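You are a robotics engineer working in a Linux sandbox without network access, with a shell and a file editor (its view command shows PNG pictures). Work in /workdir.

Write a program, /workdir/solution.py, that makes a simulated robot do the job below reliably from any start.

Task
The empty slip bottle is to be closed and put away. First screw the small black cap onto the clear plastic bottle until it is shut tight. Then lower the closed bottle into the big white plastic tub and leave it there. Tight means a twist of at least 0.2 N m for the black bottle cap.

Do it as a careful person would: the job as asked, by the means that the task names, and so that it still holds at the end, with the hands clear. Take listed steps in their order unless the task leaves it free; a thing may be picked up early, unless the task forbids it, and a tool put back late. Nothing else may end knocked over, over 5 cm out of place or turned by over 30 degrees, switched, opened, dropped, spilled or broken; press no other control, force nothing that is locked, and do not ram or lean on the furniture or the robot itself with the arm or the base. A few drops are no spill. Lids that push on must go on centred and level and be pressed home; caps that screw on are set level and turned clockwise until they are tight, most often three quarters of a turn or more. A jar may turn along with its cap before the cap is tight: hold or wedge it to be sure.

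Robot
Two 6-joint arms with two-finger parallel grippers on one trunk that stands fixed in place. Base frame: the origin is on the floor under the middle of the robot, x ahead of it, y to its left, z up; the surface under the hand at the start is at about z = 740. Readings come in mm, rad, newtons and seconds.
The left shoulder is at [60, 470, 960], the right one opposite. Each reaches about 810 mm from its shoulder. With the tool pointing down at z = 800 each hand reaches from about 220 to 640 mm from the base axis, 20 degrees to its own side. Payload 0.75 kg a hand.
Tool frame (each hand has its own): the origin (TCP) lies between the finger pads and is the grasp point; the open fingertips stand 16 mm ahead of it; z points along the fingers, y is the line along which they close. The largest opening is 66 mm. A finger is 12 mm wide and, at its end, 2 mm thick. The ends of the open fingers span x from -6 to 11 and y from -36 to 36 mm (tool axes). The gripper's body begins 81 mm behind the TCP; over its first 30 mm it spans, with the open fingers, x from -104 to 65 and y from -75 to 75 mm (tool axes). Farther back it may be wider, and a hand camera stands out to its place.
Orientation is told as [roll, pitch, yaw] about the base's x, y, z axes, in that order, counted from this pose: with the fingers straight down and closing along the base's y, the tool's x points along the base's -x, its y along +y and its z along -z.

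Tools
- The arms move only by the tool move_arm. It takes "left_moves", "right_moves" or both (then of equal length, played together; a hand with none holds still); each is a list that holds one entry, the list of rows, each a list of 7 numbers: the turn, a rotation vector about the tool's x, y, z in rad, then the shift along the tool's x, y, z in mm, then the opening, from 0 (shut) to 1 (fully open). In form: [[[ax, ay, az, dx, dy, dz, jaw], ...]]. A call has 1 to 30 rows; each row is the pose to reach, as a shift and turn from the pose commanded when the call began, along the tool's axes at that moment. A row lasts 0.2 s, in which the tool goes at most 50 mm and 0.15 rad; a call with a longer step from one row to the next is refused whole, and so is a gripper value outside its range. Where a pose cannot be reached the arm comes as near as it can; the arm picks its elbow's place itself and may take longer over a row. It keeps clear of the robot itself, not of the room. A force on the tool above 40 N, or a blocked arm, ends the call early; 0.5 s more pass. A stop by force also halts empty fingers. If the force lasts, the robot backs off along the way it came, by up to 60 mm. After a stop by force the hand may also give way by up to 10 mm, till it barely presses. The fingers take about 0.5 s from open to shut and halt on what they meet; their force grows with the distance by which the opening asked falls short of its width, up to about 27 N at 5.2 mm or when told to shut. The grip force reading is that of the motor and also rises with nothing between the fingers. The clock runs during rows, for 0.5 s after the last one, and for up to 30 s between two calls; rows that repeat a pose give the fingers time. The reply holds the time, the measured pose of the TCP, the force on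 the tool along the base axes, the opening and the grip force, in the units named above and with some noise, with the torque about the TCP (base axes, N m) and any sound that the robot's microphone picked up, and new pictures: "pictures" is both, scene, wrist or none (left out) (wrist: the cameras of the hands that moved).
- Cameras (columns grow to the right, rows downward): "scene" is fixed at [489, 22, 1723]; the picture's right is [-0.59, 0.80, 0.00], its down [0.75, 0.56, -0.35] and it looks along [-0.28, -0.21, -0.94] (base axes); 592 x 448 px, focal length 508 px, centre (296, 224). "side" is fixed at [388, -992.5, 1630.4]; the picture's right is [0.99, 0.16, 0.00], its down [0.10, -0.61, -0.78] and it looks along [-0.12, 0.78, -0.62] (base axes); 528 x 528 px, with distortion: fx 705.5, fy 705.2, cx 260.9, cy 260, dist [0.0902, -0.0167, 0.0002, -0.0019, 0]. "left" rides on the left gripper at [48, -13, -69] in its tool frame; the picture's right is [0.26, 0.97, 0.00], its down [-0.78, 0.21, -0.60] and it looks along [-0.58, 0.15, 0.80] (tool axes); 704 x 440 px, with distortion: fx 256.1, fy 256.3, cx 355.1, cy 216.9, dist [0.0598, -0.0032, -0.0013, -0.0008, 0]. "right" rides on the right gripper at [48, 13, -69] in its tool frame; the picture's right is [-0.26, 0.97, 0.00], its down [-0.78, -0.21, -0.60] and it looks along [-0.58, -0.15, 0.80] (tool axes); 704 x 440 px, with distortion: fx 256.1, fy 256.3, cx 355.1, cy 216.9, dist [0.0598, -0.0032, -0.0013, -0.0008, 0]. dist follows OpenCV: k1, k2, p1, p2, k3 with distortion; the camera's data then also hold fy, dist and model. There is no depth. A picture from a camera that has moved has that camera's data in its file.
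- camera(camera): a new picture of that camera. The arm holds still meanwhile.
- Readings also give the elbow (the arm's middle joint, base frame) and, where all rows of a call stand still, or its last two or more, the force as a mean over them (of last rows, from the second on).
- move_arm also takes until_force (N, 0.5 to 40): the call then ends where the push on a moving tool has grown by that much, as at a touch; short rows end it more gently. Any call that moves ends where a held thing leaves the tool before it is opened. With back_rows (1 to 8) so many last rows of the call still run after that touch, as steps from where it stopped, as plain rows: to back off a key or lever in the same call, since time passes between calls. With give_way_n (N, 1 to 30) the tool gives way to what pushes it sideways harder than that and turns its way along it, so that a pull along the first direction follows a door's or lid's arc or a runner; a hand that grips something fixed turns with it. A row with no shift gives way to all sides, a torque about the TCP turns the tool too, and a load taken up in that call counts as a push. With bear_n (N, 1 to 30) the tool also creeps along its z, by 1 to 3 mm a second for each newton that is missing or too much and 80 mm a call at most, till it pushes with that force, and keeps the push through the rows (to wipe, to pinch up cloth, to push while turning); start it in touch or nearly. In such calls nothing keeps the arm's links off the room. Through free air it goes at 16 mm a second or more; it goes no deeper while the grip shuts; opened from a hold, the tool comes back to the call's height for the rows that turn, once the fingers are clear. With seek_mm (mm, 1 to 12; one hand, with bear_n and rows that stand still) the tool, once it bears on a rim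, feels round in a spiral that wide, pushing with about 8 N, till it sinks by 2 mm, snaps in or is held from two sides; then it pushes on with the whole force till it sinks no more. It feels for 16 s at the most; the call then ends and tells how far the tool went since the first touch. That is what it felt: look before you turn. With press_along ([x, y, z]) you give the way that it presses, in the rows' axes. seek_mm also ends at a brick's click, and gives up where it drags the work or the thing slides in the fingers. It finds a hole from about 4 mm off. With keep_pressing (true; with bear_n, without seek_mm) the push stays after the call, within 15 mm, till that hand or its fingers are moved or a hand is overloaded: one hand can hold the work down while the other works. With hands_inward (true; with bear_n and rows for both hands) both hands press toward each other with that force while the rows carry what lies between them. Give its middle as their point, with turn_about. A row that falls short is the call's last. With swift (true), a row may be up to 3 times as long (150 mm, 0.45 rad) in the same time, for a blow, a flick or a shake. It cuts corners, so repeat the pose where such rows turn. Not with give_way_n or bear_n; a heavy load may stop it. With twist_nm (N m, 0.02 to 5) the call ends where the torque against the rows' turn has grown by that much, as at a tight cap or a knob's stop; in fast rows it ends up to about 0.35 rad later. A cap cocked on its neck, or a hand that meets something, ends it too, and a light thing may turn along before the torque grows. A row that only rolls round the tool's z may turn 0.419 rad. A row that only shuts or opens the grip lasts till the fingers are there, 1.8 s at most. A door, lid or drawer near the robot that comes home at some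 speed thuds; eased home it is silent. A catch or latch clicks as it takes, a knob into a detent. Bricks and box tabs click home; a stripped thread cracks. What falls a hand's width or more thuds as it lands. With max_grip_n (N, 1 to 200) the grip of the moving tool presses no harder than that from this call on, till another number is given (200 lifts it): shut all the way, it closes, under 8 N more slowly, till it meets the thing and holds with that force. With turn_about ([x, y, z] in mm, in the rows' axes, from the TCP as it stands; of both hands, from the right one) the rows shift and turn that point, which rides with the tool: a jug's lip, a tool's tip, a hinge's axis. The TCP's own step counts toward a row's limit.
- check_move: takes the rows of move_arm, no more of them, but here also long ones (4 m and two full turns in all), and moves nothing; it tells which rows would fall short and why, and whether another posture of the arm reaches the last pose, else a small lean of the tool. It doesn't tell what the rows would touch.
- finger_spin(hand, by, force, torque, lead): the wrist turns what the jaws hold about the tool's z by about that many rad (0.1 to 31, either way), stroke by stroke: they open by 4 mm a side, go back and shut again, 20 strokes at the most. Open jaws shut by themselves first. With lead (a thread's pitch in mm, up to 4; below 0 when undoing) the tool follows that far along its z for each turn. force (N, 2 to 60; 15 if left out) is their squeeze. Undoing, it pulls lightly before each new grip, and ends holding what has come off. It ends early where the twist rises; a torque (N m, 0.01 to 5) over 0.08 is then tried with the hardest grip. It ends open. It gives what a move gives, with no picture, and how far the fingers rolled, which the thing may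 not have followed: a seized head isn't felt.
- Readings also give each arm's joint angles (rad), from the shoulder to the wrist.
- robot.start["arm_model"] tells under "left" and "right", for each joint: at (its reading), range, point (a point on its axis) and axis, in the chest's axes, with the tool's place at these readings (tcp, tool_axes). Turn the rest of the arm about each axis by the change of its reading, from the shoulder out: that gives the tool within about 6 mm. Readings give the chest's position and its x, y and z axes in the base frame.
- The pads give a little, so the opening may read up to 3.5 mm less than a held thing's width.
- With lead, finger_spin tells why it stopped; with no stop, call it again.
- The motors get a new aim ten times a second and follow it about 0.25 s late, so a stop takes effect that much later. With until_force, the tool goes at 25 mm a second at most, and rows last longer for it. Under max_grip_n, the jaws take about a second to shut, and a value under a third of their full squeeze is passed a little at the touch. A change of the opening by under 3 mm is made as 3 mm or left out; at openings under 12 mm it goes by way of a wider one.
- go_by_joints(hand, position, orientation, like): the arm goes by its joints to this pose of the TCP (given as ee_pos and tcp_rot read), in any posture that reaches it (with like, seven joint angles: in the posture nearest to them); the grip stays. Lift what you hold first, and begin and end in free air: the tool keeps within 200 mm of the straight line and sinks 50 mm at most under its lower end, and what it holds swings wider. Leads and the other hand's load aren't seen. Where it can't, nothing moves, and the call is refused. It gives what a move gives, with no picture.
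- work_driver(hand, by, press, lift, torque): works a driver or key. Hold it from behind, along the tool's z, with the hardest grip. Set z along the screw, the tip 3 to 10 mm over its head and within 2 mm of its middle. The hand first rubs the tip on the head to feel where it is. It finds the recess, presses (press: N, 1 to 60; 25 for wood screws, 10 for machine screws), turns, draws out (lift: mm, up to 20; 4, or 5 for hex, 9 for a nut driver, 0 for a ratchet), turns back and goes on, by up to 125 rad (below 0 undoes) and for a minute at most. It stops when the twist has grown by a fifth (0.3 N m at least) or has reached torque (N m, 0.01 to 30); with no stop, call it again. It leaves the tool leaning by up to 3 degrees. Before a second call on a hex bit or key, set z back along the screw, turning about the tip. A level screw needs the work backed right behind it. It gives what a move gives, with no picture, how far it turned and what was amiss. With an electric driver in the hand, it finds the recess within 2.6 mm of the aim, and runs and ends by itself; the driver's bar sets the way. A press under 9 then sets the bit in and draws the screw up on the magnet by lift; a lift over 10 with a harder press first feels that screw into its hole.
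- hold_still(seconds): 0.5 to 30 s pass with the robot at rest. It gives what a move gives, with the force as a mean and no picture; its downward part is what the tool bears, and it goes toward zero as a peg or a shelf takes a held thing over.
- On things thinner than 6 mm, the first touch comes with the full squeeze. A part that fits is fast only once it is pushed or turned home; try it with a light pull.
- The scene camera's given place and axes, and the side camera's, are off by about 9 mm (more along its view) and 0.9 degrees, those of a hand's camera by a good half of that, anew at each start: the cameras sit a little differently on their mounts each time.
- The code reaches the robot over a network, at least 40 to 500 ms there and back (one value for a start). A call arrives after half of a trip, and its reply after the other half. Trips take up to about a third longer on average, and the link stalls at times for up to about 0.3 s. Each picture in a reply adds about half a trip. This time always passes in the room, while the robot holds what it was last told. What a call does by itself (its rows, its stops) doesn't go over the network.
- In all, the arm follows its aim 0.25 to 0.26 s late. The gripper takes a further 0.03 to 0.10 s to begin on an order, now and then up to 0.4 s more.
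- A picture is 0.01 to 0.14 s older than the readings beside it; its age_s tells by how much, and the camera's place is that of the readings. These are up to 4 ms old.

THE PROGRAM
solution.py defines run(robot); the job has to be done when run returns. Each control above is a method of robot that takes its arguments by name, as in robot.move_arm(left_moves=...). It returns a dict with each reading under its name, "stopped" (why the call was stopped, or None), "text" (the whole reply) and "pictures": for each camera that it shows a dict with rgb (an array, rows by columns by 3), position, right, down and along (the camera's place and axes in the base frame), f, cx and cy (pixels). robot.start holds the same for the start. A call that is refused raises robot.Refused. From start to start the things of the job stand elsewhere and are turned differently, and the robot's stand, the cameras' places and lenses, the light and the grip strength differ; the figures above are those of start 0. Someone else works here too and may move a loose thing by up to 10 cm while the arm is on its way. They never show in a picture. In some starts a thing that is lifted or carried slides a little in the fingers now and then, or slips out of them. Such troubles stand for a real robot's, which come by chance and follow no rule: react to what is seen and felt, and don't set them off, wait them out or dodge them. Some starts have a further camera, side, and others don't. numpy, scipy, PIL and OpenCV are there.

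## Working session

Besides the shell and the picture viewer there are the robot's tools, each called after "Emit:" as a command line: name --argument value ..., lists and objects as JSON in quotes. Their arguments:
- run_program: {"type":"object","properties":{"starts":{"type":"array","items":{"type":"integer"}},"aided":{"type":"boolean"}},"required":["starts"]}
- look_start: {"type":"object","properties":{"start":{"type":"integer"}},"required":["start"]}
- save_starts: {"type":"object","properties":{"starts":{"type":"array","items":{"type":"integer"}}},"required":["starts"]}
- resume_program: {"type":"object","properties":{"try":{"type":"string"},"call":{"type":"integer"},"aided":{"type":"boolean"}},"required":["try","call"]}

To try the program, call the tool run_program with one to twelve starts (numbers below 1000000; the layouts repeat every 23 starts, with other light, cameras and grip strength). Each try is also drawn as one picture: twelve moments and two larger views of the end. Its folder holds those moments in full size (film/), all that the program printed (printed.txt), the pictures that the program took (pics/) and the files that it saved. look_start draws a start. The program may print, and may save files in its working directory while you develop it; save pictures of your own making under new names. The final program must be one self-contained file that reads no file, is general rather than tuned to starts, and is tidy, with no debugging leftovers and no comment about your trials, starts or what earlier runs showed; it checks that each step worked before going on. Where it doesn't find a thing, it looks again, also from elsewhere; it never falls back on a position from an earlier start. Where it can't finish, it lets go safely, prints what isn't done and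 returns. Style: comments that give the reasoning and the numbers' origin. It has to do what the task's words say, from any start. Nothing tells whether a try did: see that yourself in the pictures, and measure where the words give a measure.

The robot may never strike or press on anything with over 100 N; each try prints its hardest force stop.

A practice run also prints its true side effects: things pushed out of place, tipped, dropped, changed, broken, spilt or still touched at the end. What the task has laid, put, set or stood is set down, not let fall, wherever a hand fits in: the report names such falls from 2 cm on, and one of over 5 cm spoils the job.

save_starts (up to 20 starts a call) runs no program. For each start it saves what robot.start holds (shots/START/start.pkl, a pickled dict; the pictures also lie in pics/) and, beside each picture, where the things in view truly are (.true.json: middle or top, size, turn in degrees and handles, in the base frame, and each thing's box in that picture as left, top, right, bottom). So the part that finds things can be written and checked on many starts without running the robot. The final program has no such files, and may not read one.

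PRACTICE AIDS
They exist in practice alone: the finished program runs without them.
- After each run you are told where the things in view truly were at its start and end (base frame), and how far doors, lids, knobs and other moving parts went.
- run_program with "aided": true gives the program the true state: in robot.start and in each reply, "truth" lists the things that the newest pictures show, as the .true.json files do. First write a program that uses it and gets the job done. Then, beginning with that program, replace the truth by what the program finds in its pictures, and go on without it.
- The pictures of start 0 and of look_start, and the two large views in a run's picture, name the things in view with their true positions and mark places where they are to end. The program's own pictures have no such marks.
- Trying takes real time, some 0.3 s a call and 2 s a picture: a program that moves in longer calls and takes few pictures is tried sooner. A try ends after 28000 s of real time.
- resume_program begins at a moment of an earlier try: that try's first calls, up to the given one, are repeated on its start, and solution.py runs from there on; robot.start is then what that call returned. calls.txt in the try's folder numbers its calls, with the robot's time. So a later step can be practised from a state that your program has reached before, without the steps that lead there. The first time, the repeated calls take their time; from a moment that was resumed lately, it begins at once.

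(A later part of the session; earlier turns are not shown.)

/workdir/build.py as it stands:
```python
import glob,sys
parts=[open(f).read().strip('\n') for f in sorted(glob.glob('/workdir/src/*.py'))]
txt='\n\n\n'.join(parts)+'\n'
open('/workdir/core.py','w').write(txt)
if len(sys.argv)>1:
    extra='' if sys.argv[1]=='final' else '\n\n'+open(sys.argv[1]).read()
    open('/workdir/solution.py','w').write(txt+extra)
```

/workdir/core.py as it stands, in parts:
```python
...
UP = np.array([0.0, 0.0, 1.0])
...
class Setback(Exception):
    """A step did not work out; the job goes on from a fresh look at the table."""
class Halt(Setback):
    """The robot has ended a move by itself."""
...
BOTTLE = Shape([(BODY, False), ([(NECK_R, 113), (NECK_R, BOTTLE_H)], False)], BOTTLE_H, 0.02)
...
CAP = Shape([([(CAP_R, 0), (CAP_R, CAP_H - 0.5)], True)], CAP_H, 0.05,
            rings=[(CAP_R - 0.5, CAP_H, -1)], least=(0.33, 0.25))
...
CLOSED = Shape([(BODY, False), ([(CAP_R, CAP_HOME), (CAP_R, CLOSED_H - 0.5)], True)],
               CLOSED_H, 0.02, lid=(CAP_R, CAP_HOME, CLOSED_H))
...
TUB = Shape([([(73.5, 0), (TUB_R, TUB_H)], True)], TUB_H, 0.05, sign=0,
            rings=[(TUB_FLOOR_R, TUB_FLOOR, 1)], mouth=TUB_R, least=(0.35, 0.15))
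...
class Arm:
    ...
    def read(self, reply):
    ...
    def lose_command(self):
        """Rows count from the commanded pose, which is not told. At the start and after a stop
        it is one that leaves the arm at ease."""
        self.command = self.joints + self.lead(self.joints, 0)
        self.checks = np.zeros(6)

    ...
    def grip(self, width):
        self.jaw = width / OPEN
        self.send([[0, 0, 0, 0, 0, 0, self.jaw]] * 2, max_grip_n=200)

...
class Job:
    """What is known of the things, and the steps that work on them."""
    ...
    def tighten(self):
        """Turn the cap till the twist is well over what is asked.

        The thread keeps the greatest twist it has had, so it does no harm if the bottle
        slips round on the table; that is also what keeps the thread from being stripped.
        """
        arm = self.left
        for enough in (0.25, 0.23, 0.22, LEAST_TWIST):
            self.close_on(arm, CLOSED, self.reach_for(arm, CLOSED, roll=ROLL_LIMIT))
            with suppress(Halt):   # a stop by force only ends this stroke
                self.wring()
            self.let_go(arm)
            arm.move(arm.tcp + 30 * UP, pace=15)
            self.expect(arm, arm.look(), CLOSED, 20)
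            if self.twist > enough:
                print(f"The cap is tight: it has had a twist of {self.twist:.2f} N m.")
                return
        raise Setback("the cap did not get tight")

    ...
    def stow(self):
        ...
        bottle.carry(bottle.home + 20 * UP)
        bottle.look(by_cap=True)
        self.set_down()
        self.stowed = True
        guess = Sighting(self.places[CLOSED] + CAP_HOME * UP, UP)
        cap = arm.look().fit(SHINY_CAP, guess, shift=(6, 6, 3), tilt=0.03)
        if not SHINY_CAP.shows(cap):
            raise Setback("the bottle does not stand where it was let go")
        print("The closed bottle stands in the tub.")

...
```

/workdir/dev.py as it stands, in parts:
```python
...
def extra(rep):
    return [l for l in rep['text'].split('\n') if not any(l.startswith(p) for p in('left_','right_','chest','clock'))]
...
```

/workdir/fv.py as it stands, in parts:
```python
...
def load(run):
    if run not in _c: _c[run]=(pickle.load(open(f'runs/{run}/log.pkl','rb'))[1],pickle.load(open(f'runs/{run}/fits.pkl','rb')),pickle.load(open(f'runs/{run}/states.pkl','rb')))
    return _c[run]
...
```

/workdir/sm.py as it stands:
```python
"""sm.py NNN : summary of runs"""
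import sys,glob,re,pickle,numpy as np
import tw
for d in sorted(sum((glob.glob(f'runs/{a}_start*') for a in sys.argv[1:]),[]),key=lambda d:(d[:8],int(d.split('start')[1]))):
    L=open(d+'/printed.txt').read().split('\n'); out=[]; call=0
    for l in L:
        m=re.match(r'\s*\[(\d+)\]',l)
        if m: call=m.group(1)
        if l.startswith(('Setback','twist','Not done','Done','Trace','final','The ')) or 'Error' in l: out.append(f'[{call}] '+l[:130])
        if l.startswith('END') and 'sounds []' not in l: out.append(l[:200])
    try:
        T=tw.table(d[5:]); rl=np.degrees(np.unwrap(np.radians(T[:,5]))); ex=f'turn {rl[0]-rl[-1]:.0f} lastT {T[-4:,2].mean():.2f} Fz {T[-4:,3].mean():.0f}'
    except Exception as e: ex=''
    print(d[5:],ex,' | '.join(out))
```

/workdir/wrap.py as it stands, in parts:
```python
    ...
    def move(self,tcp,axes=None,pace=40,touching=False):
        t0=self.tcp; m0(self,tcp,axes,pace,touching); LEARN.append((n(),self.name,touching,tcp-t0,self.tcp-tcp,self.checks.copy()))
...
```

```bash
cd /workdir; export OMP_NUM_THREADS=1; python3 sm.py 023 024 | sed 's/The closed bottle stands in the tub./OK/; s/The cap is tight: it has had a twist of//' ; python3 ev.py 023 024 | cut -c1-260; cat pool.py; python3 pool.py 024 | tail -15
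```

```text
023_start113 turn 324 lastT 0.39 Fz 30 [74]  0.30 N m. | [118] OK
024_start114 turn 318 lastT 0.38 Fz 26 [63]  0.30 N m. | [92] OK
024_start115 turn 318 lastT 0.33 Fz 28 [106]  0.28 N m. | [135] OK
024_start116 turn 321 lastT 0.38 Fz 32 [83]  0.32 N m. | [112] OK
024_start117 turn 324 lastT 0.33 Fz 30 [73]  0.28 N m. | [117] OK
024_start118 turn 321 lastT 0.34 Fz 26 [83]  0.29 N m. | [112] OK
024_start119 turn 317 lastT 0.35 Fz 27 [65]  0.29 N m. | [90] OK
024_start120 turn 319 lastT 0.39 Fz 28 [80]  0.31 N m. | [109] OK
024_start121 turn 321 lastT 0.34 Fz 30 [107]  0.28 N m. | [131] OK
024_start122 turn 320 lastT 0.36 Fz 28 [89]  0.29 N m. | [114] OK
024_start123 turn 326 lastT 0.33 Fz 30 [98]  0.28 N m. | [122] OK
024_start124 turn 320 lastT 0.40 Fz 29 [89]  0.30 N m. | [118] OK
024_start125 turn 317 lastT 0.38 Fz 28 [82]  0.28 N m. | [111] OK
023_start113 | max slide 1.6
024_start114 | max slide 2.0
024_start115 | max slide 0.8
024_start116 | max slide 0.3
024_start117 | max slide 0.6
024_start118 | max slide 1.5
024_start119 | max slide 2.3
024_start120 | max slide 1.2
024_start121 | max slide 1.6
024_start122 | max slide 2.0
024_start123 | max slide 2.4
024_start124 | max slide 0.9
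024_start125 | max slide 0.5 | [8 t32] slip bottle [484.  96. 804.]->[436.  71. 804.] tilt 0 L[476. 105. 935.] w66
import pickle,sys,glob,numpy as np,cv2
np.set_printoptions(linewidth=200,suppress=True,precision=2)
def seq(run):
    start,log=pickle.load(open(f'{run}/log.pkl','rb')); tr={}; out=[]; rel0=None; last=None; tot=0; free=[]; stroke=0; grip=0
    for i,(n,kw,rep) in enumerate(log):
        for t in rep.get('truth',[]): tr[t['name']]=t
        if 'slip bottle' not in tr or 'black bottle cap' not in tr: continue
        rel=tr['black bottle cap']['yaw']-tr['slip bottle']['yaw']
        isroll=False
        if n=='move_arm' and 'left_moves' in kw:
            rows=np.array(kw['left_moves'][0]); isroll=rows[-1,6]==0 and rows[-1,2]>0.01 and np.abs(rows[-1,[0,1,3,4,5]]).max()==0
            if rows[-1,6]==1 and out: stroke=1
        isroll=isroll and np.hypot(*np.subtract(tr['black bottle cap']['centre'],tr['slip bottle']['centre'])[:2])<4
        if out or isroll: tot+=-((rel-last+180)%360-180)
        last=rel
        if isroll:
            R=__import__('scipy.spatial.transform',fromlist=['x']).Rotation.from_euler('xyz',rep['left_tcp_rot']).as_matrix()
            out.append((tot,np.dot(rep['left_torque'],R[:,2]),rep['left_ft_force'][2],stroke,rep['left_grip_force'],rep['left_ee_pos'][2],np.linalg.norm(rep['left_ft_force'])))
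    return np.array(out),tot
if __name__=='__main__':
    im=np.full((620,1300,3),255,np.uint8); X=lambda a:int(40+(a-290)*15); Y=lambda t:int(560-t*1100)
    for g in np.arange(0,.51,.1): cv2.line(im,(35,Y(g)),(1300,Y(g)),(200,200,200)); cv2.putText(im,f'{g:.1f}',(2,Y(g)+4),0,.4,(0,0,0))
    for a in range(290,375,10): cv2.line(im,(X(a),0),(X(a),600),(200,200,200)); cv2.putText(im,str(a),(X(a)-10,612),0,.4,(0,0,0))
    rng=np.random.default_rng(1)
    for d in sorted(sum((glob.glob(f'runs/{a}_start*') for a in sys.argv[1:]),[])):
        S,tot=seq(d)
        if not len(S): continue
        idle=np.median(S[S[:,3]==0,1]); col=tuple(int(c) for c in rng.integers(0,220,3)); peak=np.maximum.accumulate(S[:,0])
        new=np.r_[True,S[1:,0]>peak[:-1]+1]
        for s,nw in zip(S,new): cv2.circle(im,(X(s[0]+rng.uniform(-.3,.3)),Y(s[1]-idle)),4 if nw else 1,col,-1)
        pl=S[(S[:,0]>=tot-5)&(S[:,3]>0)]
        print(d[5:],'total',tot,'idle %.3f'%idle,'grip %.0f'%S[-1,4],'plateau n',len(pl),'T %.3f Fz %.1f ratio %.4f'%(pl[:,1].mean()-idle,pl[:,2].mean(),(pl[:,1].mean()-idle+.045)/pl[:,2].mean()),'first stroke',S[S[:,3]==0,0].max(),'Fmax %.0f'%S[:,6].max())
    cv2.imwrite('v/t.png',im)
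024_start114 total 352.0 idle 0.041 grip 33 plateau n 4 T 0.342 Fz 26.2 ratio 0.0148 first stroke 305.0 Fmax 34
024_start115 total 351.0 idle 0.049 grip 25 plateau n 14 T 0.246 Fz 26.8 ratio 0.0108 first stroke 314.0 Fmax 37
024_start116 total 353.0 idle 0.036 grip 33 plateau n 4 T 0.356 Fz 31.6 ratio 0.0127 first stroke 314.0 Fmax 38
024_start117 total 356.0 idle 0.025 grip 29 plateau n 8 T 0.262 Fz 28.1 ratio 0.0109 first stroke 313.0 Fmax 34
024_start118 total 353.0 idle 0.014 grip 32 plateau n 4 T 0.302 Fz 26.0 ratio 0.0134 first stroke 311.0 Fmax 33
024_start119 total 351.0 idle 0.068 grip 27 plateau n 6 T 0.271 Fz 26.6 ratio 0.0119 first stroke 314.0 Fmax 37
024_start120 total 352.0 idle 0.057 grip 33 plateau n 5 T 0.314 Fz 27.3 ratio 0.0131 first stroke 316.0 Fmax 32
024_start121 total 354.0 idle 0.059 grip 33 plateau n 16 T 0.250 Fz 27.9 ratio 0.0106 first stroke 309.0 Fmax 33
024_start122 total 353.0 idle 0.057 grip 32 plateau n 8 T 0.278 Fz 28.0 ratio 0.0115 first stroke 314.0 Fmax 36
024_start123 total 360.0 idle 0.037 grip 33 plateau n 9 T 0.274 Fz 29.8 ratio 0.0107 first stroke 312.0 Fmax 36
024_start124 total 353.0 idle 0.081 grip 30 plateau n 7 T 0.276 Fz 27.1 ratio 0.0118 first stroke 318.0 Fmax 32
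024_start125 total 351.0 idle 0.084 grip 32 plateau n 5 T 0.283 Fz 27.0 ratio 0.0121 first stroke 313.0 Fmax 33
```

```bash
cd /workdir && cat > inj.py <<'E'

import os
CASES=eval(open('/workdir/cases.txt').read())
for CASE in CASES:
    try: os.close(os.open(f'/workdir/claim/{CASE}',os.O_CREAT|os.O_EXCL)); break
    except FileExistsError: pass
print('CASE',CASE); done=[]
def drop(arm):
    done.append(1); arm.grip(50); arm.grip(0); print('DROPPED'); arm.lose_command(); raise Halt('injected slip')
_take,_expect,_travel=Job.take,Job.expect,Job.travel
def take(self,arm,shape,*a,**k):
    out=_take(self,arm,shape,*a,**k)
    if not done and (CASE,shape) in(('caplow',CAP),('closedlow',CLOSED),('openlow',BOTTLE)): drop(arm)
    if not done and CASE.startswith('caphigh') and shape is CAP: arm.move(arm.tcp+120*UP); drop(arm)
    if not done and CASE.startswith('closedmid') and shape is CLOSED: arm.move(arm.tcp+50*UP); drop(arm)
    return out
def expect(self,arm,view,shape,*a,**k):
    if shape is TUB:
        if not done and CASE.startswith('intub'): drop(arm)
        if (not done and CASE=='tubmiss') or CASE=='tubnever': done.append(1); raise Setback('injected miss')
    return _expect(self,arm,view,shape,*a,**k)
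Job.take,Job.expect=take,expect
E
cat inj.py wrap.py > wrap_inj.py; mkdir -p claim; rm -f claim/*; echo "['caplow','caphigh','closedlow','closedmid','intub','tubmiss']" > cases.txt; python3 build.py wrap_inj.py
```

```text
(no output)
```

Emit:
run_program --starts '[114,119,137,142,160,165]' --aided true

```text
start 114: the program ran to its end; ended at 374 s after 160 calls; force stops 0; side effects: none; picture: runs/025_start114/film.png
truly, at the start (base frame, mm): slip bottle middle [265.0, 40.0, 804.0], turned 145.0 degrees; reclaim tub middle [444.0, -191.0, 805.0], turned -166.0 degrees; black bottle cap middle [360.0, 140.0, 747.0], turned -90.0 degrees; wire scoring tool middle [473.0, 259.0, 746.0], turned -86.0 degrees
truly, at the end (base frame, mm): slip bottle middle [447.0, -191.0, 808.0], turned 50.0 degrees; reclaim tub middle [444.0, -191.0, 805.0], turned -166.0 degrees; black bottle cap middle [447.0, -191.0, 869.0], turned 62.0 degrees; slip brush middle [468.0, 470.0, 746.0], turned -93.0 degrees; wire scoring tool middle [473.0, 259.0, 746.0], turned -86.0 degrees; wooden spoon middle [512.0, 400.0, 747.0], turned -89.0 degrees

start 119: the program ran to its end; ended at 286 s after 134 calls; force stops 0; side effects: none; picture: runs/025_start119/film.png
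truly, at the start (base frame, mm): slip bottle middle [384.0, 29.0, 804.0], turned -80.0 degrees; reclaim tub middle [405.0, -182.0, 805.0], turned 145.0 degrees; black bottle cap middle [360.0, 140.0, 747.0], turned -90.0 degrees; wire scoring tool middle [473.0, 259.0, 746.0], turned -86.0 degrees; wooden spoon middle [512.0, 400.0, 747.0], turned -89.0 degrees
truly, at the end (base frame, mm): slip bottle middle [399.0, -185.0, 808.0], turned 175.0 degrees; reclaim tub middle [405.0, -182.0, 805.0], turned 145.0 degrees; black bottle cap middle [399.0, -185.0, 869.0], turned 44.0 degrees; slip brush middle [468.0, 470.0, 746.0], turned -93.0 degrees; wire scoring tool middle [473.0, 259.0, 746.0], turned -86.0 degrees; wooden spoon middle [512.0, 400.0, 747.0], turned -89.0 degrees

start 137: the program ran to its end; ended at 319 s after 149 calls; force stops 0; side effects: none; picture: runs/025_start137/film.png
truly, at the start (base frame, mm): slip bottle middle [265.0, 40.0, 804.0], turned 145.0 degrees; reclaim tub middle [444.0, -191.0, 805.0], turned -166.0 degrees; black bottle cap middle [360.0, 140.0, 747.0], turned -90.0 degrees; wire scoring tool middle [473.0, 259.0, 746.0], turned -86.0 degrees
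truly, at the end (base frame, mm): slip bottle middle [443.0, -190.0, 808.0], turned -65.0 degrees; reclaim tub middle [444.0, -191.0, 805.0], turned -166.0 degrees; black bottle cap middle [443.0, -190.0, 869.0], turned -142.0 degrees; slip brush middle [468.0, 470.0, 746.0], turned -93.0 degrees; wire scoring tool middle [473.0, 259.0, 746.0], turned -86.0 degrees; wooden spoon middle [512.0, 400.0, 747.0], turned -89.0 degrees

start 142: the program ran to its end; ended at 292 s after 145 calls; force stops 0; side effects: none; picture: runs/025_start142/film.png
truly, at the start (base frame, mm): slip bottle middle [384.0, 29.0, 804.0], turned -80.0 degrees; reclaim tub middle [405.0, -182.0, 805.0], turned 145.0 degrees; black bottle cap middle [360.0, 140.0, 747.0], turned -90.0 degrees; wire scoring tool middle [473.0, 259.0, 746.0], turned -86.0 degrees
truly, at the end (base frame, mm): slip bottle middle [406.0, -179.0, 808.0], turned 172.0 degrees; reclaim tub middle [405.0, -182.0, 805.0], turned 145.0 degrees; black bottle cap middle [406.0, -179.0, 869.0], turned -24.0 degrees; slip brush middle [468.0, 470.0, 746.0], turned -93.0 degrees; wire scoring tool middle [473.0, 259.0, 746.0], turned -86.0 degrees; wooden spoon middle [512.0, 400.0, 747.0], turned -89.0 degrees

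start 160: the program ran to its end; ended at 745 s after 240 calls; force stops 0; side effects: slip bottle was dropped, not set down; picture: runs/025_start160/film.png
truly, at the start (base frame, mm): slip bottle middle [265.0, 40.0, 804.0], turned 145.0 degrees; reclaim tub middle [444.0, -191.0, 805.0], turned -166.0 degrees; black bottle cap middle [360.0, 140.0, 747.0], turned -90.0 degrees; wire scoring tool middle [473.0, 259.0, 746.0], turned -86.0 degrees
truly, at the end (base frame, mm): slip bottle middle [443.0, -199.0, 808.0], turned 76.0 degrees; reclaim tub middle [444.0, -191.0, 805.0], turned -166.0 degrees; black bottle cap middle [443.0, -199.0, 869.0], turned -4.0 degrees; slip brush middle [468.0, 470.0, 746.0], turned -93.0 degrees; wire scoring tool middle [473.0, 259.0, 746.0], turned -86.0 degrees; wooden spoon middle [512.0, 400.0, 747.0], turned -89.0 degrees

start 165: the program ran to its end; ended at 848 s after 294 calls; force stops 0; side effects: slip bottle was dropped, not set down; picture: runs/025_start165/film.png
truly, at the start (base frame, mm): slip bottle middle [384.0, 29.0, 804.0], turned -80.0 degrees; reclaim tub middle [405.0, -182.0, 805.0], turned 145.0 degrees; black bottle cap middle [360.0, 140.0, 747.0], turned -90.0 degrees; wire scoring tool middle [473.0, 259.0, 746.0], turned -86.0 degrees; wooden spoon middle [512.0, 400.0, 747.0], turned -89.0 degrees
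truly, at the end (base frame, mm): slip bottle middle [550.0, 15.0, 773.0], turned -148.0 degrees; reclaim tub middle [405.0, -182.0, 805.0], turned 145.0 degrees; slip brush middle [468.0, 470.0, 746.0], turned -93.0 degrees; wooden spoon middle [512.0, 400.0, 747.0], turned -89.0 degrees; wire scoring tool middle [473.0, 259.0, 746.0], turned -86.0 degrees
```

```bash
cd /workdir; for d in runs/025_start*; do echo "== $d"; grep -E "^(CASE|DROPPED|Setback|Not done|The )|survey|put_back" $d/printed.txt | grep -v '!!' | cut -c1-200 | head -24; done
```

```text
== runs/025_start114
CASE caphigh
[6] survey {'BOT': [279.0, 34.0], 'TUB': [452.0, -195.0], 'CAP': [373.0, 133.0]} [('bottle', [265.0, 40.0]), ('tub', [444.0, -191.0]), ('cap', [360.0, 140.0])]
DROPPED
Setback: injected slip
[31] survey {'BOT': [288.0, 48.0], 'TUB': [456.0, -193.0], 'CAP': [367.0, 146.0]} [('bottle', [265.0, 40.0]), ('tub', [444.0, -191.0]), ('cap', [358.0, 142.0])]
Setback: the cap sits askew in the fingers
[47] t=129.2 put_back [] {}
[54] survey {'BOT': [288.0, 49.0], 'TUB': [451.0, -195.0], 'CAP': [354.0, 132.0]} [('bottle', [265.0, 40.0]), ('tub', [444.0, -191.0]), ('cap', [397.0, 177.0])]
[67] survey {'BOT': [274.0, 40.0], 'TUB': [457.0, -195.0], 'CAP': [389.0, 120.0]} [('bottle', [265.0, 40.0]), ('tub', [444.0, -191.0]), ('cap', [379.0, 125.0])]
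The cap is tight: it has had a twist of 0.30 N m.
The closed bottle stands in the tub.
== runs/025_start119
CASE caplow
[6] survey {'BOT': [380.0, 29.0], 'TUB': [402.0, -181.0], 'CAP': [351.0, 139.0]} [('bottle', [384.0, 29.0]), ('tub', [405.0, -182.0]), ('cap', [360.0, 140.0])]
DROPPED
Setback: injected slip
[21] t=54.3 put_back [] {}
[32] survey {'BOT': [380.0, 31.0], 'TUB': [397.0, -182.0], 'CAP': [359.0, 139.0]} [('bottle', [384.0, 29.0]), ('tub', [405.0, -182.0]), ('cap', [364.0, 135.0])]
The cap is tight: it has had a twist of 0.29 N m.
The closed bottle stands in the tub.
== runs/025_start137
CASE tubmiss
[6] survey {'BOT': [272.0, 27.0], 'TUB': [441.0, -203.0], 'CAP': [367.0, 129.0]} [('bottle', [265.0, 40.0]), ('tub', [444.0, -191.0]), ('cap', [360.0, 140.0])]
The cap is tight: it has had a twist of 0.29 N m.
Setback: injected miss
[106] t=205.9 put_back [] {}
[122] survey {'CLO': [264.0, 33.0], 'TUB': [443.0, -203.0]} [('bottle', [260.0, 40.0]), ('tub', [444.0, -191.0]), ('cap', [260.0, 40.0])]
The closed bottle stands in the tub.
== runs/025_start142
CASE closedmid
[6] survey {'BOT': [376.0, 35.0], 'TUB': [402.0, -175.0], 'CAP': [356.0, 139.0]} [('bottle', [384.0, 29.0]), ('tub', [405.0, -182.0]), ('cap', [360.0, 140.0])]
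The cap is tight: it has had a twist of 0.29 N m.
DROPPED
Setback: injected slip
[110] survey {'CLO': [290.0, 23.0], 'TUB': [397.0, -170.0]} [('bottle', [297.0, 14.0]), ('tub', [405.0, -182.0]), ('cap', [297.0, 14.0])]
The closed bottle stands in the tub.
== runs/025_start160
CASE intub
[6] survey {'BOT': [272.0, 26.0], 'TUB': [442.0, -199.0], 'CAP': [371.0, 126.0]} [('bottle', [265.0, 40.0]), ('tub', [444.0, -191.0]), ('cap', [360.0, 140.0])]
The cap is tight: it has had a twist of 0.31 N m.
DROPPED
Setback: injected slip
[112] survey {'CLO': [445.0, -203.0], 'TUB': [442.0, -198.0]} [('bottle', [443.0, -199.0]), ('tub', [444.0, -191.0]), ('cap', [443.0, -199.0])]
Setback: no hand can move the bottle to a better place
[124] survey {'CLO': [450.0, -205.0], 'TUB': [443.0, -199.0]} [('bottle', [443.0, -199.0]), ('tub', [444.0, -191.0]), ('cap', [443.0, -199.0])]
Setback: no hand can move the bottle to a better place
[136] survey {'CLO': [210.0, -406.0], 'TUB': [443.0, -198.0]} [('bottle', [443.0, -199.0]), ('tub', [444.0, -191.0]), ('cap', [443.0, -199.0])]
Setback: the bottle is not where it was seen before
[152] survey {'CLO': [456.0, -202.0], 'TUB': [442.0, -199.0]} [('bottle', [443.0, -199.0]), ('tub', [444.0, -191.0]), ('cap', [443.0, -199.0])]
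Setback: no hand can move the bottle to a better place
[170] survey {'CLO': [447.0, -204.0], 'TUB': [443.0, -198.0]} [('bottle', [443.0, -199.0]), ('tub', [444.0, -191.0]), ('cap', [443.0, -199.0])]
Setback: no hand can move the bottle to a better place
[188] survey {'CLO': [447.0, -200.0], 'TUB': [442.0, -198.0]} [('bottle', [443.0, -199.0]), ('tub', [444.0, -191.0]), ('cap', [443.0, -199.0])]
Setback: no hand can move the bottle to a better place
[206] survey {'CLO': [450.0, -205.0], 'TUB': [443.0, -199.0]} [('bottle', [443.0, -199.0]), ('tub', [444.0, -191.0]), ('cap', [443.0, -199.0])]
Setback: no hand can move the bottle to a better place
[218] survey {'CLO': [444.0, -205.0], 'TUB': [442.0, -198.0]} [('bottle', [443.0, -199.0]), ('tub', [444.0, -191.0]), ('cap', [443.0, -199.0])]
Setback: no hand can move the bottle to a better place
[236] survey {'CLO': [451.0, -199.0], 'TUB': [442.0, -198.0]} [('bottle', [443.0, -199.0]), ('tub', [444.0, -191.0]), ('cap', [443.0, -199.0])]
Setback: no hand can move the bottle to a better place
Not done: the bottle has not been stood in the tub.
== runs/025_start165
CASE closedlow
[6] survey {'BOT': [394.0, 29.0], 'TUB': [415.0, -185.0], 'CAP': [365.0, 137.0]} [('bottle', [384.0, 29.0]), ('tub', [405.0, -182.0]), ('cap', [360.0, 140.0])]
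Setback: the bottle is not where it was seen before
[104] survey {'CLO': [417.0, -309.0], 'TUB': [415.0, -185.0]} [('bottle', [550.0, 15.0]), ('tub', [405.0, -182.0]), ('cap', [583.0, -36.0])]
Setback: no hand can move the bottle to a better place
Setback: the bottle cannot be seen
Setback: the bottle cannot be seen
[170] survey {'CLO': [394.0, -311.0], 'TUB': [414.0, -186.0]} [('bottle', [550.0, 15.0]), ('tub', [405.0, -182.0]), ('cap', [583.0, -36.0])]
Setback: no hand can move the bottle to a better place
Setback: the bottle cannot be seen
Setback: the bottle cannot be seen
[242] survey {'CLO': [408.0, -306.0], 'TUB': [415.0, -185.0]} [('bottle', [550.0, 15.0]), ('tub', [405.0, -182.0]), ('cap', [583.0, -36.0])]
Setback: no hand can move the bottle to a better place
Setback: the bottle cannot be seen
[290] survey {'CLO': [397.0, -309.0], 'TUB': [415.0, -185.0]} [('bottle', [550.0, 15.0]), ('tub', [405.0, -182.0]), ('cap', [583.0, -36.0])]
Setback: no hand can move the bottle to a better place
Not done: the cap is not screwed on tight.
Not done: the bottle has not been stood in the tub.
```

```bash
cd /workdir && awk '/set_cap/{on=1} on{print} /Setback: the bottle is not/{exit}' runs/025_start165/printed.txt | grep -v "spot BOT None" | cut -c1-230 | tail -62
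```

```text
  [23] load CAP tool [-1.9  0.1 18.5] tilt [0.8 0.1] s0.82/0.72 w38.1
  [23] l spot BOT [383.7  28.3 738.5] tool [-12.3   8.9 188.3] tilt [-0.5 -1. ] s0.94/0.64 skew [0.4 0.2] tcp [393.2  21.8 927.1] rel 131 bot [384.0, 29.0, 804.0] y-80 t0 cap [393.0, 24.0, 917.0] t1
  [25] load CAP tool [-1.8  0.1 18.4] tilt [0.8 0.3] s0.85/0.72 w38.1
  [25] l spot BOT [383.8  28.9 738.6] tool [ -2.    0.7 171.2] tilt [-0.4 -0. ] s0.92/0.70 skew [ 0.4 -0. ] tcp [383.9  26.8 909.8] rel 130 bot [384.0, 29.0, 804.0] y-80 t0 cap [384.0, 29.0, 899.0] t1
  [27] load CAP tool [-1.9  0.1 18.5] tilt [0.8 0.3] s0.82/0.72 w38.1
  [27] l spot BOT [383.9  28.4 738.8] tool [ -0.4  -0.9 160.7] tilt [0.1 0.2] s0.92/0.67 skew [0.3 0.1] tcp [383.7  27.4 899.5] rel 130 bot [384.0, 29.0, 804.0] y-80 t0 cap [383.0, 30.0, 889.0] t1
  [29] load CAP tool [-1.9  0.1 18.5] tilt [0.7 0. ] s0.82/0.72 w38.1
  [29] l spot BOT [383.7  28.4 739.1] tool [ -1.1  -0.5 152.7] tilt [0.2 0. ] s0.91/0.63 skew [0.3 0.2] tcp [384.2  27.3 891.8] rel 130 bot [384.0, 29.0, 804.0] y-80 t0 cap [384.0, 30.0, 881.0] t1
  [30] sink True miss [-0.5 -0.1 -0.1] F [ 2.5 -1.4 12.1]
  [31] bear 12.0 F [-8.9 12.4 11.2] tcp [383.7  26.7 879.3]
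[31] t=67.2 run_down [] {}
  [32] roll 2.22 T 0.01 F [ 0.5 -0.6 15.7] tcp [383.4  27.2 878.2] w38.1 rel 97 bot [385.0, 30.0, 804.0] y-81 t0 cap [384.0, 30.0, 868.0] t1
  [33] roll 1.62 T 0.06 F [-3.3  3.4 13.4] tcp [383.4  27.5 877.8] w38.1 rel 65 bot [385.0, 30.0, 804.0] y-83 t0 cap [385.0, 30.0, 868.0] t0
  [34] roll 1.02 T 0.07 F [-0.9  2.7 15.5] tcp [383.5  28.2 877.9] w38.1 rel 32 bot [386.0, 29.0, 804.0] y-84 t0 cap [386.0, 29.0, 867.0] t0
  [35] roll 0.42 T 0.10 F [-3.8  5.4 11.9] tcp [384.6  28.8 877.2] w38.1 rel -1 bot [386.0, 29.0, 804.0] y-85 t0 cap [386.0, 29.0, 867.0] t0
  [36] roll -0.18 T 0.05 F [-3.4  8.4 12.3] tcp [385.2  29.4 876.9] w38.1 rel -36 bot [386.0, 29.0, 804.0] y-85 t0 cap [386.0, 29.0, 867.0] t0
  [37] roll -0.78 T 0.08 F [ 3.8 -5.  13.7] tcp [386.3  29.2 876.5] w38.1 rel -70 bot [386.0, 29.0, 804.0] y-85 t0 cap [386.0, 29.0, 866.0] t0
  [38] roll -1.38 T 0.07 F [ 5.5 -5.2 13.7] tcp [386.8  28.7 876.2] w38.1 rel -103 bot [386.0, 29.0, 804.0] y-86 t0 cap [386.0, 29.0, 866.0] t0
  [39] roll -1.99 T 0.11 F [ 10.8 -12.8  15.7] tcp [386.5  28.3 875.8] w38.1 rel -137 bot [385.0, 29.0, 804.0] y-87 t0 cap [385.0, 29.0, 865.0] t1
  [40] roll -2.58 T 0.04 F [ 4.4 -3.9 12.8] tcp [385.5  27.6 875.4] w38.1 rel -171 bot [384.0, 30.0, 804.0] y-87 t0 cap [384.0, 30.0, 865.0] t0
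  [41] roll -2.80 T -0.01 F [ 2.6 -3.6 12.3] tcp [385.2  27.5 875.2] w38.1 rel 176 bot [384.0, 30.0, 804.0] y-87 t0 cap [384.0, 30.0, 865.0] t0
  [42] bear 0 F [ 6.7 -8.2  1.2] tcp [385.1  27.5 875.5]
  [43] grip l 66.0 -> 66.0 0.1N
[44] t=82.2 tighten [] {}
[44] t=82.2 reach_for ['left', 'CLO'] {'roll': 2.8}
  [47] l spot CLO [383.6  29.1 739.1] tool [ -4.2   1.  195.9] tilt [ 0.2 -0.4] s0.94/1.00 skew [-0.   0.5] tcp [386.   26.9 935. ] rel 176 bot [384.0, 30.0, 804.0] y-87 t0 cap [384.0, 30.0, 865.0] t0
  [49] l spot CLO [383.5  29.3 739. ] tool [ -0.4  -0.  165.9] tilt [-0.1 -0. ] s0.93/1.00 skew [-0.   0.5] tcp [383.4  28.9 904.9] rel 176 bot [384.0, 30.0, 804.0] y-87 t0 cap [384.0, 30.0, 865.0] t0
  [51] l spot CLO [383.5  29.3 739.4] tool [  0.   -0.3 136.5] tilt [-0.1  0. ] s0.89/1.00 skew [0.1 0.4] tcp [383.   29.1 875.9] rel 176 bot [384.0, 30.0, 804.0] y-87 t0 cap [384.0, 30.0, 865.0] t0
  [52] grip l 0 -> 38.8 26.8N
  [53] bear 27.0 F [ 13.8 -18.4  32.3] tcp [383.2  30.1 874.3]
  [54] roll 2.61 T 0.07 F [ 14.3 -19.5  31.5] tcp [383.3  30.3 874.2] w38.8 rel 165 bot [384.0, 31.0, 804.0] y-87 t0 cap [384.0, 31.0, 865.0] t0
  [55] roll 2.42 T -0.02 F [-3.9  6.5 -1.1] tcp [382.8  29.8 874.7] w38.8 rel 162 bot [383.0, 30.0, 805.0] y-95 t0 cap [383.0, 30.0, 865.0] t0
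  [56] roll 2.21 T -0.00 F [-2.6  3.8  0. ] tcp [383.3  30.1 874.8] w38.8 rel 162 bot [384.0, 30.0, 805.0] y-107 t0 cap [384.0, 31.0, 865.0] t0
  [57] roll 2.01 T 0.03 F [  7.9 -11.3   4.5] tcp [383.2  29.9 874.7] w38.8 rel 162 bot [383.0, 30.0, 805.0] y-118 t0 cap [383.0, 30.0, 865.0] t0
  [58] roll 1.82 T 0.07 F [  9.8 -13.4   4.2] tcp [383.7  30.1 874.6] w38.8 rel 161 bot [384.0, 31.0, 804.0] y-128 t0 cap [384.0, 31.0, 865.0] t0
  [59] roll 1.62 T 0.03 F [ 6.1 -9.2  2.9] tcp [383.5  29.9 874.6] w38.8 rel 157 bot [383.0, 31.0, 804.0] y-136 t0 cap [383.0, 31.0, 865.0] t0
  [60] roll 1.41 T 0.04 F [-8.7 11.6 -2.1] tcp [382.7  30.6 874.9] w38.8 rel 157 bot [382.0, 32.0, 805.0] y-148 t0 cap [383.0, 32.0, 865.0] t0
  [61] roll 1.21 T 0.04 F [-3.   3.3 -0.6] tcp [382.8  30.5 874.9] w38.8 rel 157 bot [382.0, 32.0, 805.0] y-159 t0 cap [383.0, 31.0, 865.0] t0
  [62] roll 1.02 T 0.01 F [-2.3  2.3  0.3] tcp [383.5  30.8 874.9] w38.8 rel 158 bot [383.0, 33.0, 805.0] y-171 t1 cap [383.0, 32.0, 865.0] t1
  [63] roll 0.81 T -0.01 F [-4.2  4.3 -0.5] tcp [383.3  30.6 875. ] w38.8 rel 157 bot [383.0, 32.0, 805.0] y178 t1 cap [383.0, 32.0, 865.0] t1
  [64] roll 0.61 T -0.01 F [ 4.8 -8.7  2. ] tcp [383.3  30.6 874.9] w38.8 rel 158 bot [383.0, 33.0, 805.0] y166 t1 cap [383.0, 32.0, 865.0] t1
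  [65] roll 0.41 T 0.03 F [-4.1  5.7 -1.5] tcp [383.7  30.9 874.9] w38.8 rel 157 bot [383.0, 33.0, 805.0] y155 t1 cap [384.0, 32.0, 865.0] t1
  [66] roll 0.22 T -0.02 F [  8.1 -10.    3.5] tcp [383.6  30.7 874.9] w38.8 rel 157 bot [384.0, 33.0, 805.0] y144 t1 cap [384.0, 32.0, 865.0] t1
  [67] roll 0.01 T -0.01 F [-4.8  6.2 -2. ] tcp [383.8  30.6 874.9] w38.8 rel 157 bot [384.0, 33.0, 805.0] y132 t1 cap [384.0, 32.0, 865.0] t1
  [68] roll -0.19 T -0.00 F [-3.9  5.9 -1.6] tcp [383.8  30.5 875. ] w38.8 rel 157 bot [384.0, 33.0, 805.0] y121 t1 cap [384.0, 32.0, 865.0] t1
  [69] roll -0.38 T 0.05 F [ 7.5 -9.2  3. ] tcp [384.   30.9 875.2] w38.8 rel 158 bot [385.0, 33.0, 805.0] y109 t1 cap [384.0, 32.0, 865.0] t1
  [70] roll -0.59 T 0.02 F [  6.9 -10.2   3.5] tcp [384.   30.6 875.2] w38.8 rel 157 bot [385.0, 33.0, 805.0] y98 t1 cap [384.0, 32.0, 865.0] t1
  [71] roll -0.78 T 0.03 F [ 6.3 -9.8  2.9] tcp [383.9  30.5 875.1] w38.8 rel 157 bot [385.0, 33.0, 805.0] y86 t1 cap [384.0, 32.0, 865.0] t1
  [72] roll -0.99 T 0.03 F [-3.3  5.6 -1.8] tcp [383.5  30.1 875. ] w38.8 rel 157 bot [384.0, 32.0, 805.0] y75 t1 cap [384.0, 32.0, 865.0] t1
  [73] roll -1.18 T 0.04 F [ 5.9 -8.3  2.5] tcp [383.8  30.1 875. ] w38.8 rel 157 bot [385.0, 32.0, 805.0] y64 t1 cap [384.0, 32.0, 865.0] t1
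  [74] roll -1.39 T 0.04 F [ 4.2 -5.9  3. ] tcp [383.8  31.  874.7] w38.8 rel 157 bot [385.0, 33.0, 805.0] y52 t1 cap [385.0, 32.0, 865.0] t1
  [75] roll -1.59 T -0.03 F [ 5.9 -7.9  1.7] tcp [383.8  30.3 874.7] w38.8 rel 157 bot [385.0, 32.0, 805.0] y41 t1 cap [385.0, 32.0, 865.0] t1
  [76] roll -1.78 T 0.07 F [  8.3 -10.7   2.8] tcp [383.8  30.1 874.7] w38.8 rel 156 bot [385.0, 31.0, 805.0] y30 t1 cap [385.0, 31.0, 865.0] t1
  [77] roll -1.99 T 0.01 F [-1.   2.2  2.1] tcp [382.9  31.  875.1] w38.8 rel 156 bot [384.0, 33.0, 805.0] y18 t1 cap [384.0, 32.0, 865.0] t1
  [78] roll -2.18 T 0.01 F [-2.   3.3  0.4] tcp [383.3  30.6 875.6] w38.8 rel 157 bot [385.0, 32.0, 806.0] y6 t1 cap [384.0, 32.0, 866.0] t1
  [79] roll -2.39 T 0.01 F [-4.   3.3 -0.2] tcp [383.3  30.6 875.6] w38.8 rel 157 bot [385.0, 32.0, 806.0] y-5 t0 cap [384.0, 31.0, 866.0] t0
  [80] roll -2.58 T -0.01 F [ 6.7 -9.6  3.7] tcp [383.4  30.2 875.5] w38.8 rel 157 bot [385.0, 31.0, 805.0] y-17 t0 cap [384.0, 31.0, 866.0] t0
  [81] roll -2.79 T -0.00 F [  7.6 -10.4   2.9] tcp [383.7  30.4 875. ] w38.8 rel 157 bot [385.0, 31.0, 805.0] y-28 t1 cap [384.0, 31.0, 865.0] t1
  [82] bear 0 F [ 1.8 -1.8 -9.2] tcp [388.2  24.1 902.7]
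  [83] grip l 66.0 -> 65.8 0.0N
  [85] l spot CLO None tcp [391.6  20.1 982.1] rel 2 bot [550.0, 15.0, 773.0] y-148 t90 cap [583.0, -36.0, 773.0] t90
Setback: the bottle is not where it was seen before
```

View /workdir/runs/025_start165/film.png

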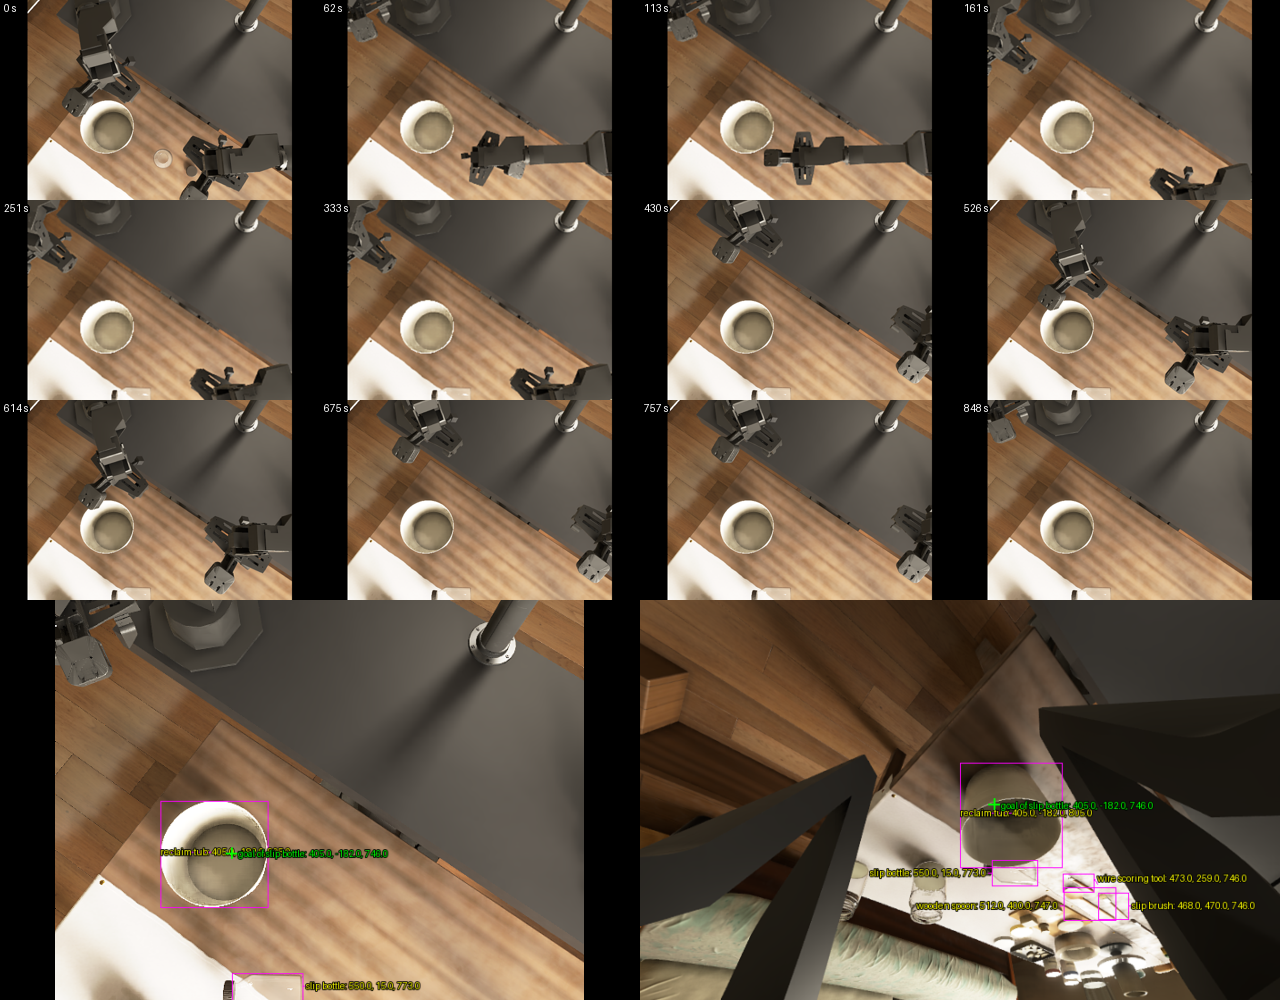

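```bash
cd /workdir && cat > t10.py <<'E'
import pickle,glob,collections,re,numpy as np
from dev import extra
log=pickle.load(open('runs/025_start165/log.pkl','rb'))[1]
for c in (53,54,55,56,82,83,84):
    n,kw,rep=log[c-1]; print(c,rep['clock'],rep['stopped'],extra(rep),rep['left_ee_pos'],rep['left_ft_force'],[k for k in rep if not k.startswith(('left_','right_'))] if c==55 else '')
C=collections.Counter(); ex={}
for d in sorted(glob.glob('runs/01[4578]_start*')+glob.glob('runs/02[2345]_start*')):
    try: log=pickle.load(open(d+'/log.pkl','rb'))[1]
    except Exception: continue
    for i,(n,kw,rep) in enumerate(log):
        if n!='move_arm': continue
        for l in extra(rep)+[f'STOPPED {rep["stopped"]}']*bool(rep['stopped']):
            k=re.sub(r'-?\d+(\.\d+)?','#',l)[:230]; C[k]+=1; ex.setdefault(k,(d[5:],i+1))
for k,v in C.most_common(30): print(v,ex[k],k)
E
python3 t10.py
```

```text
53 98.4 None ["left joints allow a turn about the tool's z of: [5.76, -0.175]"] [383.2, 30.1, 874.3] [13.8, -18.4, 32.3] 
54 99.3 None ["left joints allow a turn about the tool's z of: [5.585, -0.349]"] [383.3, 30.3, 874.2] [14.3, -19.5, 31.5] 
55 100.8 None ["left joints allow a turn about the tool's z of: [5.411, -0.524]"] [382.8, 29.8, 874.7] [-3.9, 6.5, -1.1] ['stopped', 'text', 'clock', "left joints allow a turn about the tool's z of", 'chest position', 'chest axes', 'truth', 'pictures']
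56 101.8 None ["left joints allow a turn about the tool's z of: [5.236, -0.698]"] [383.3, 30.1, 874.8] [-2.6, 3.8, 0.0] 
82 128.8 None ["left joints allow a turn about the tool's z of: [0.175, -5.76]"] [388.2, 24.1, 902.7] [1.8, -1.8, -9.2] 
83 130.1 None ["left joints allow a turn about the tool's z of: [0.175, -5.76]"] [389.1, 23.1, 907.9] [2.7, -4.4, -6.0] 
84 132.1 None ["left joints allow a turn about the tool's z of: [0.175, -5.76]"] [391.6, 20.2, 981.6] [0.0, -0.9, -8.5] 
5354 ('014_start0', 1) left joints allow a turn about the tool's z of: [#, #]
2140 ('014_start0', 2) right joints allow a turn about the tool's z of: [#, #]
284 ('014_start4', 87) stops so far: #, the hardest at # N
7 ('014_start4', 87) stopped in row # (left hand): the force on the tool passed its limit at # N (the readings are from after the stop); the commanded pose is now the measured one
7 ('014_start4', 87) STOPPED stopped in row # (left hand): the force on the tool passed its limit at # N (the readings are from after the stop); the commanded pose is now the measured one
2 ('025_start114', 21) heard: thud
```

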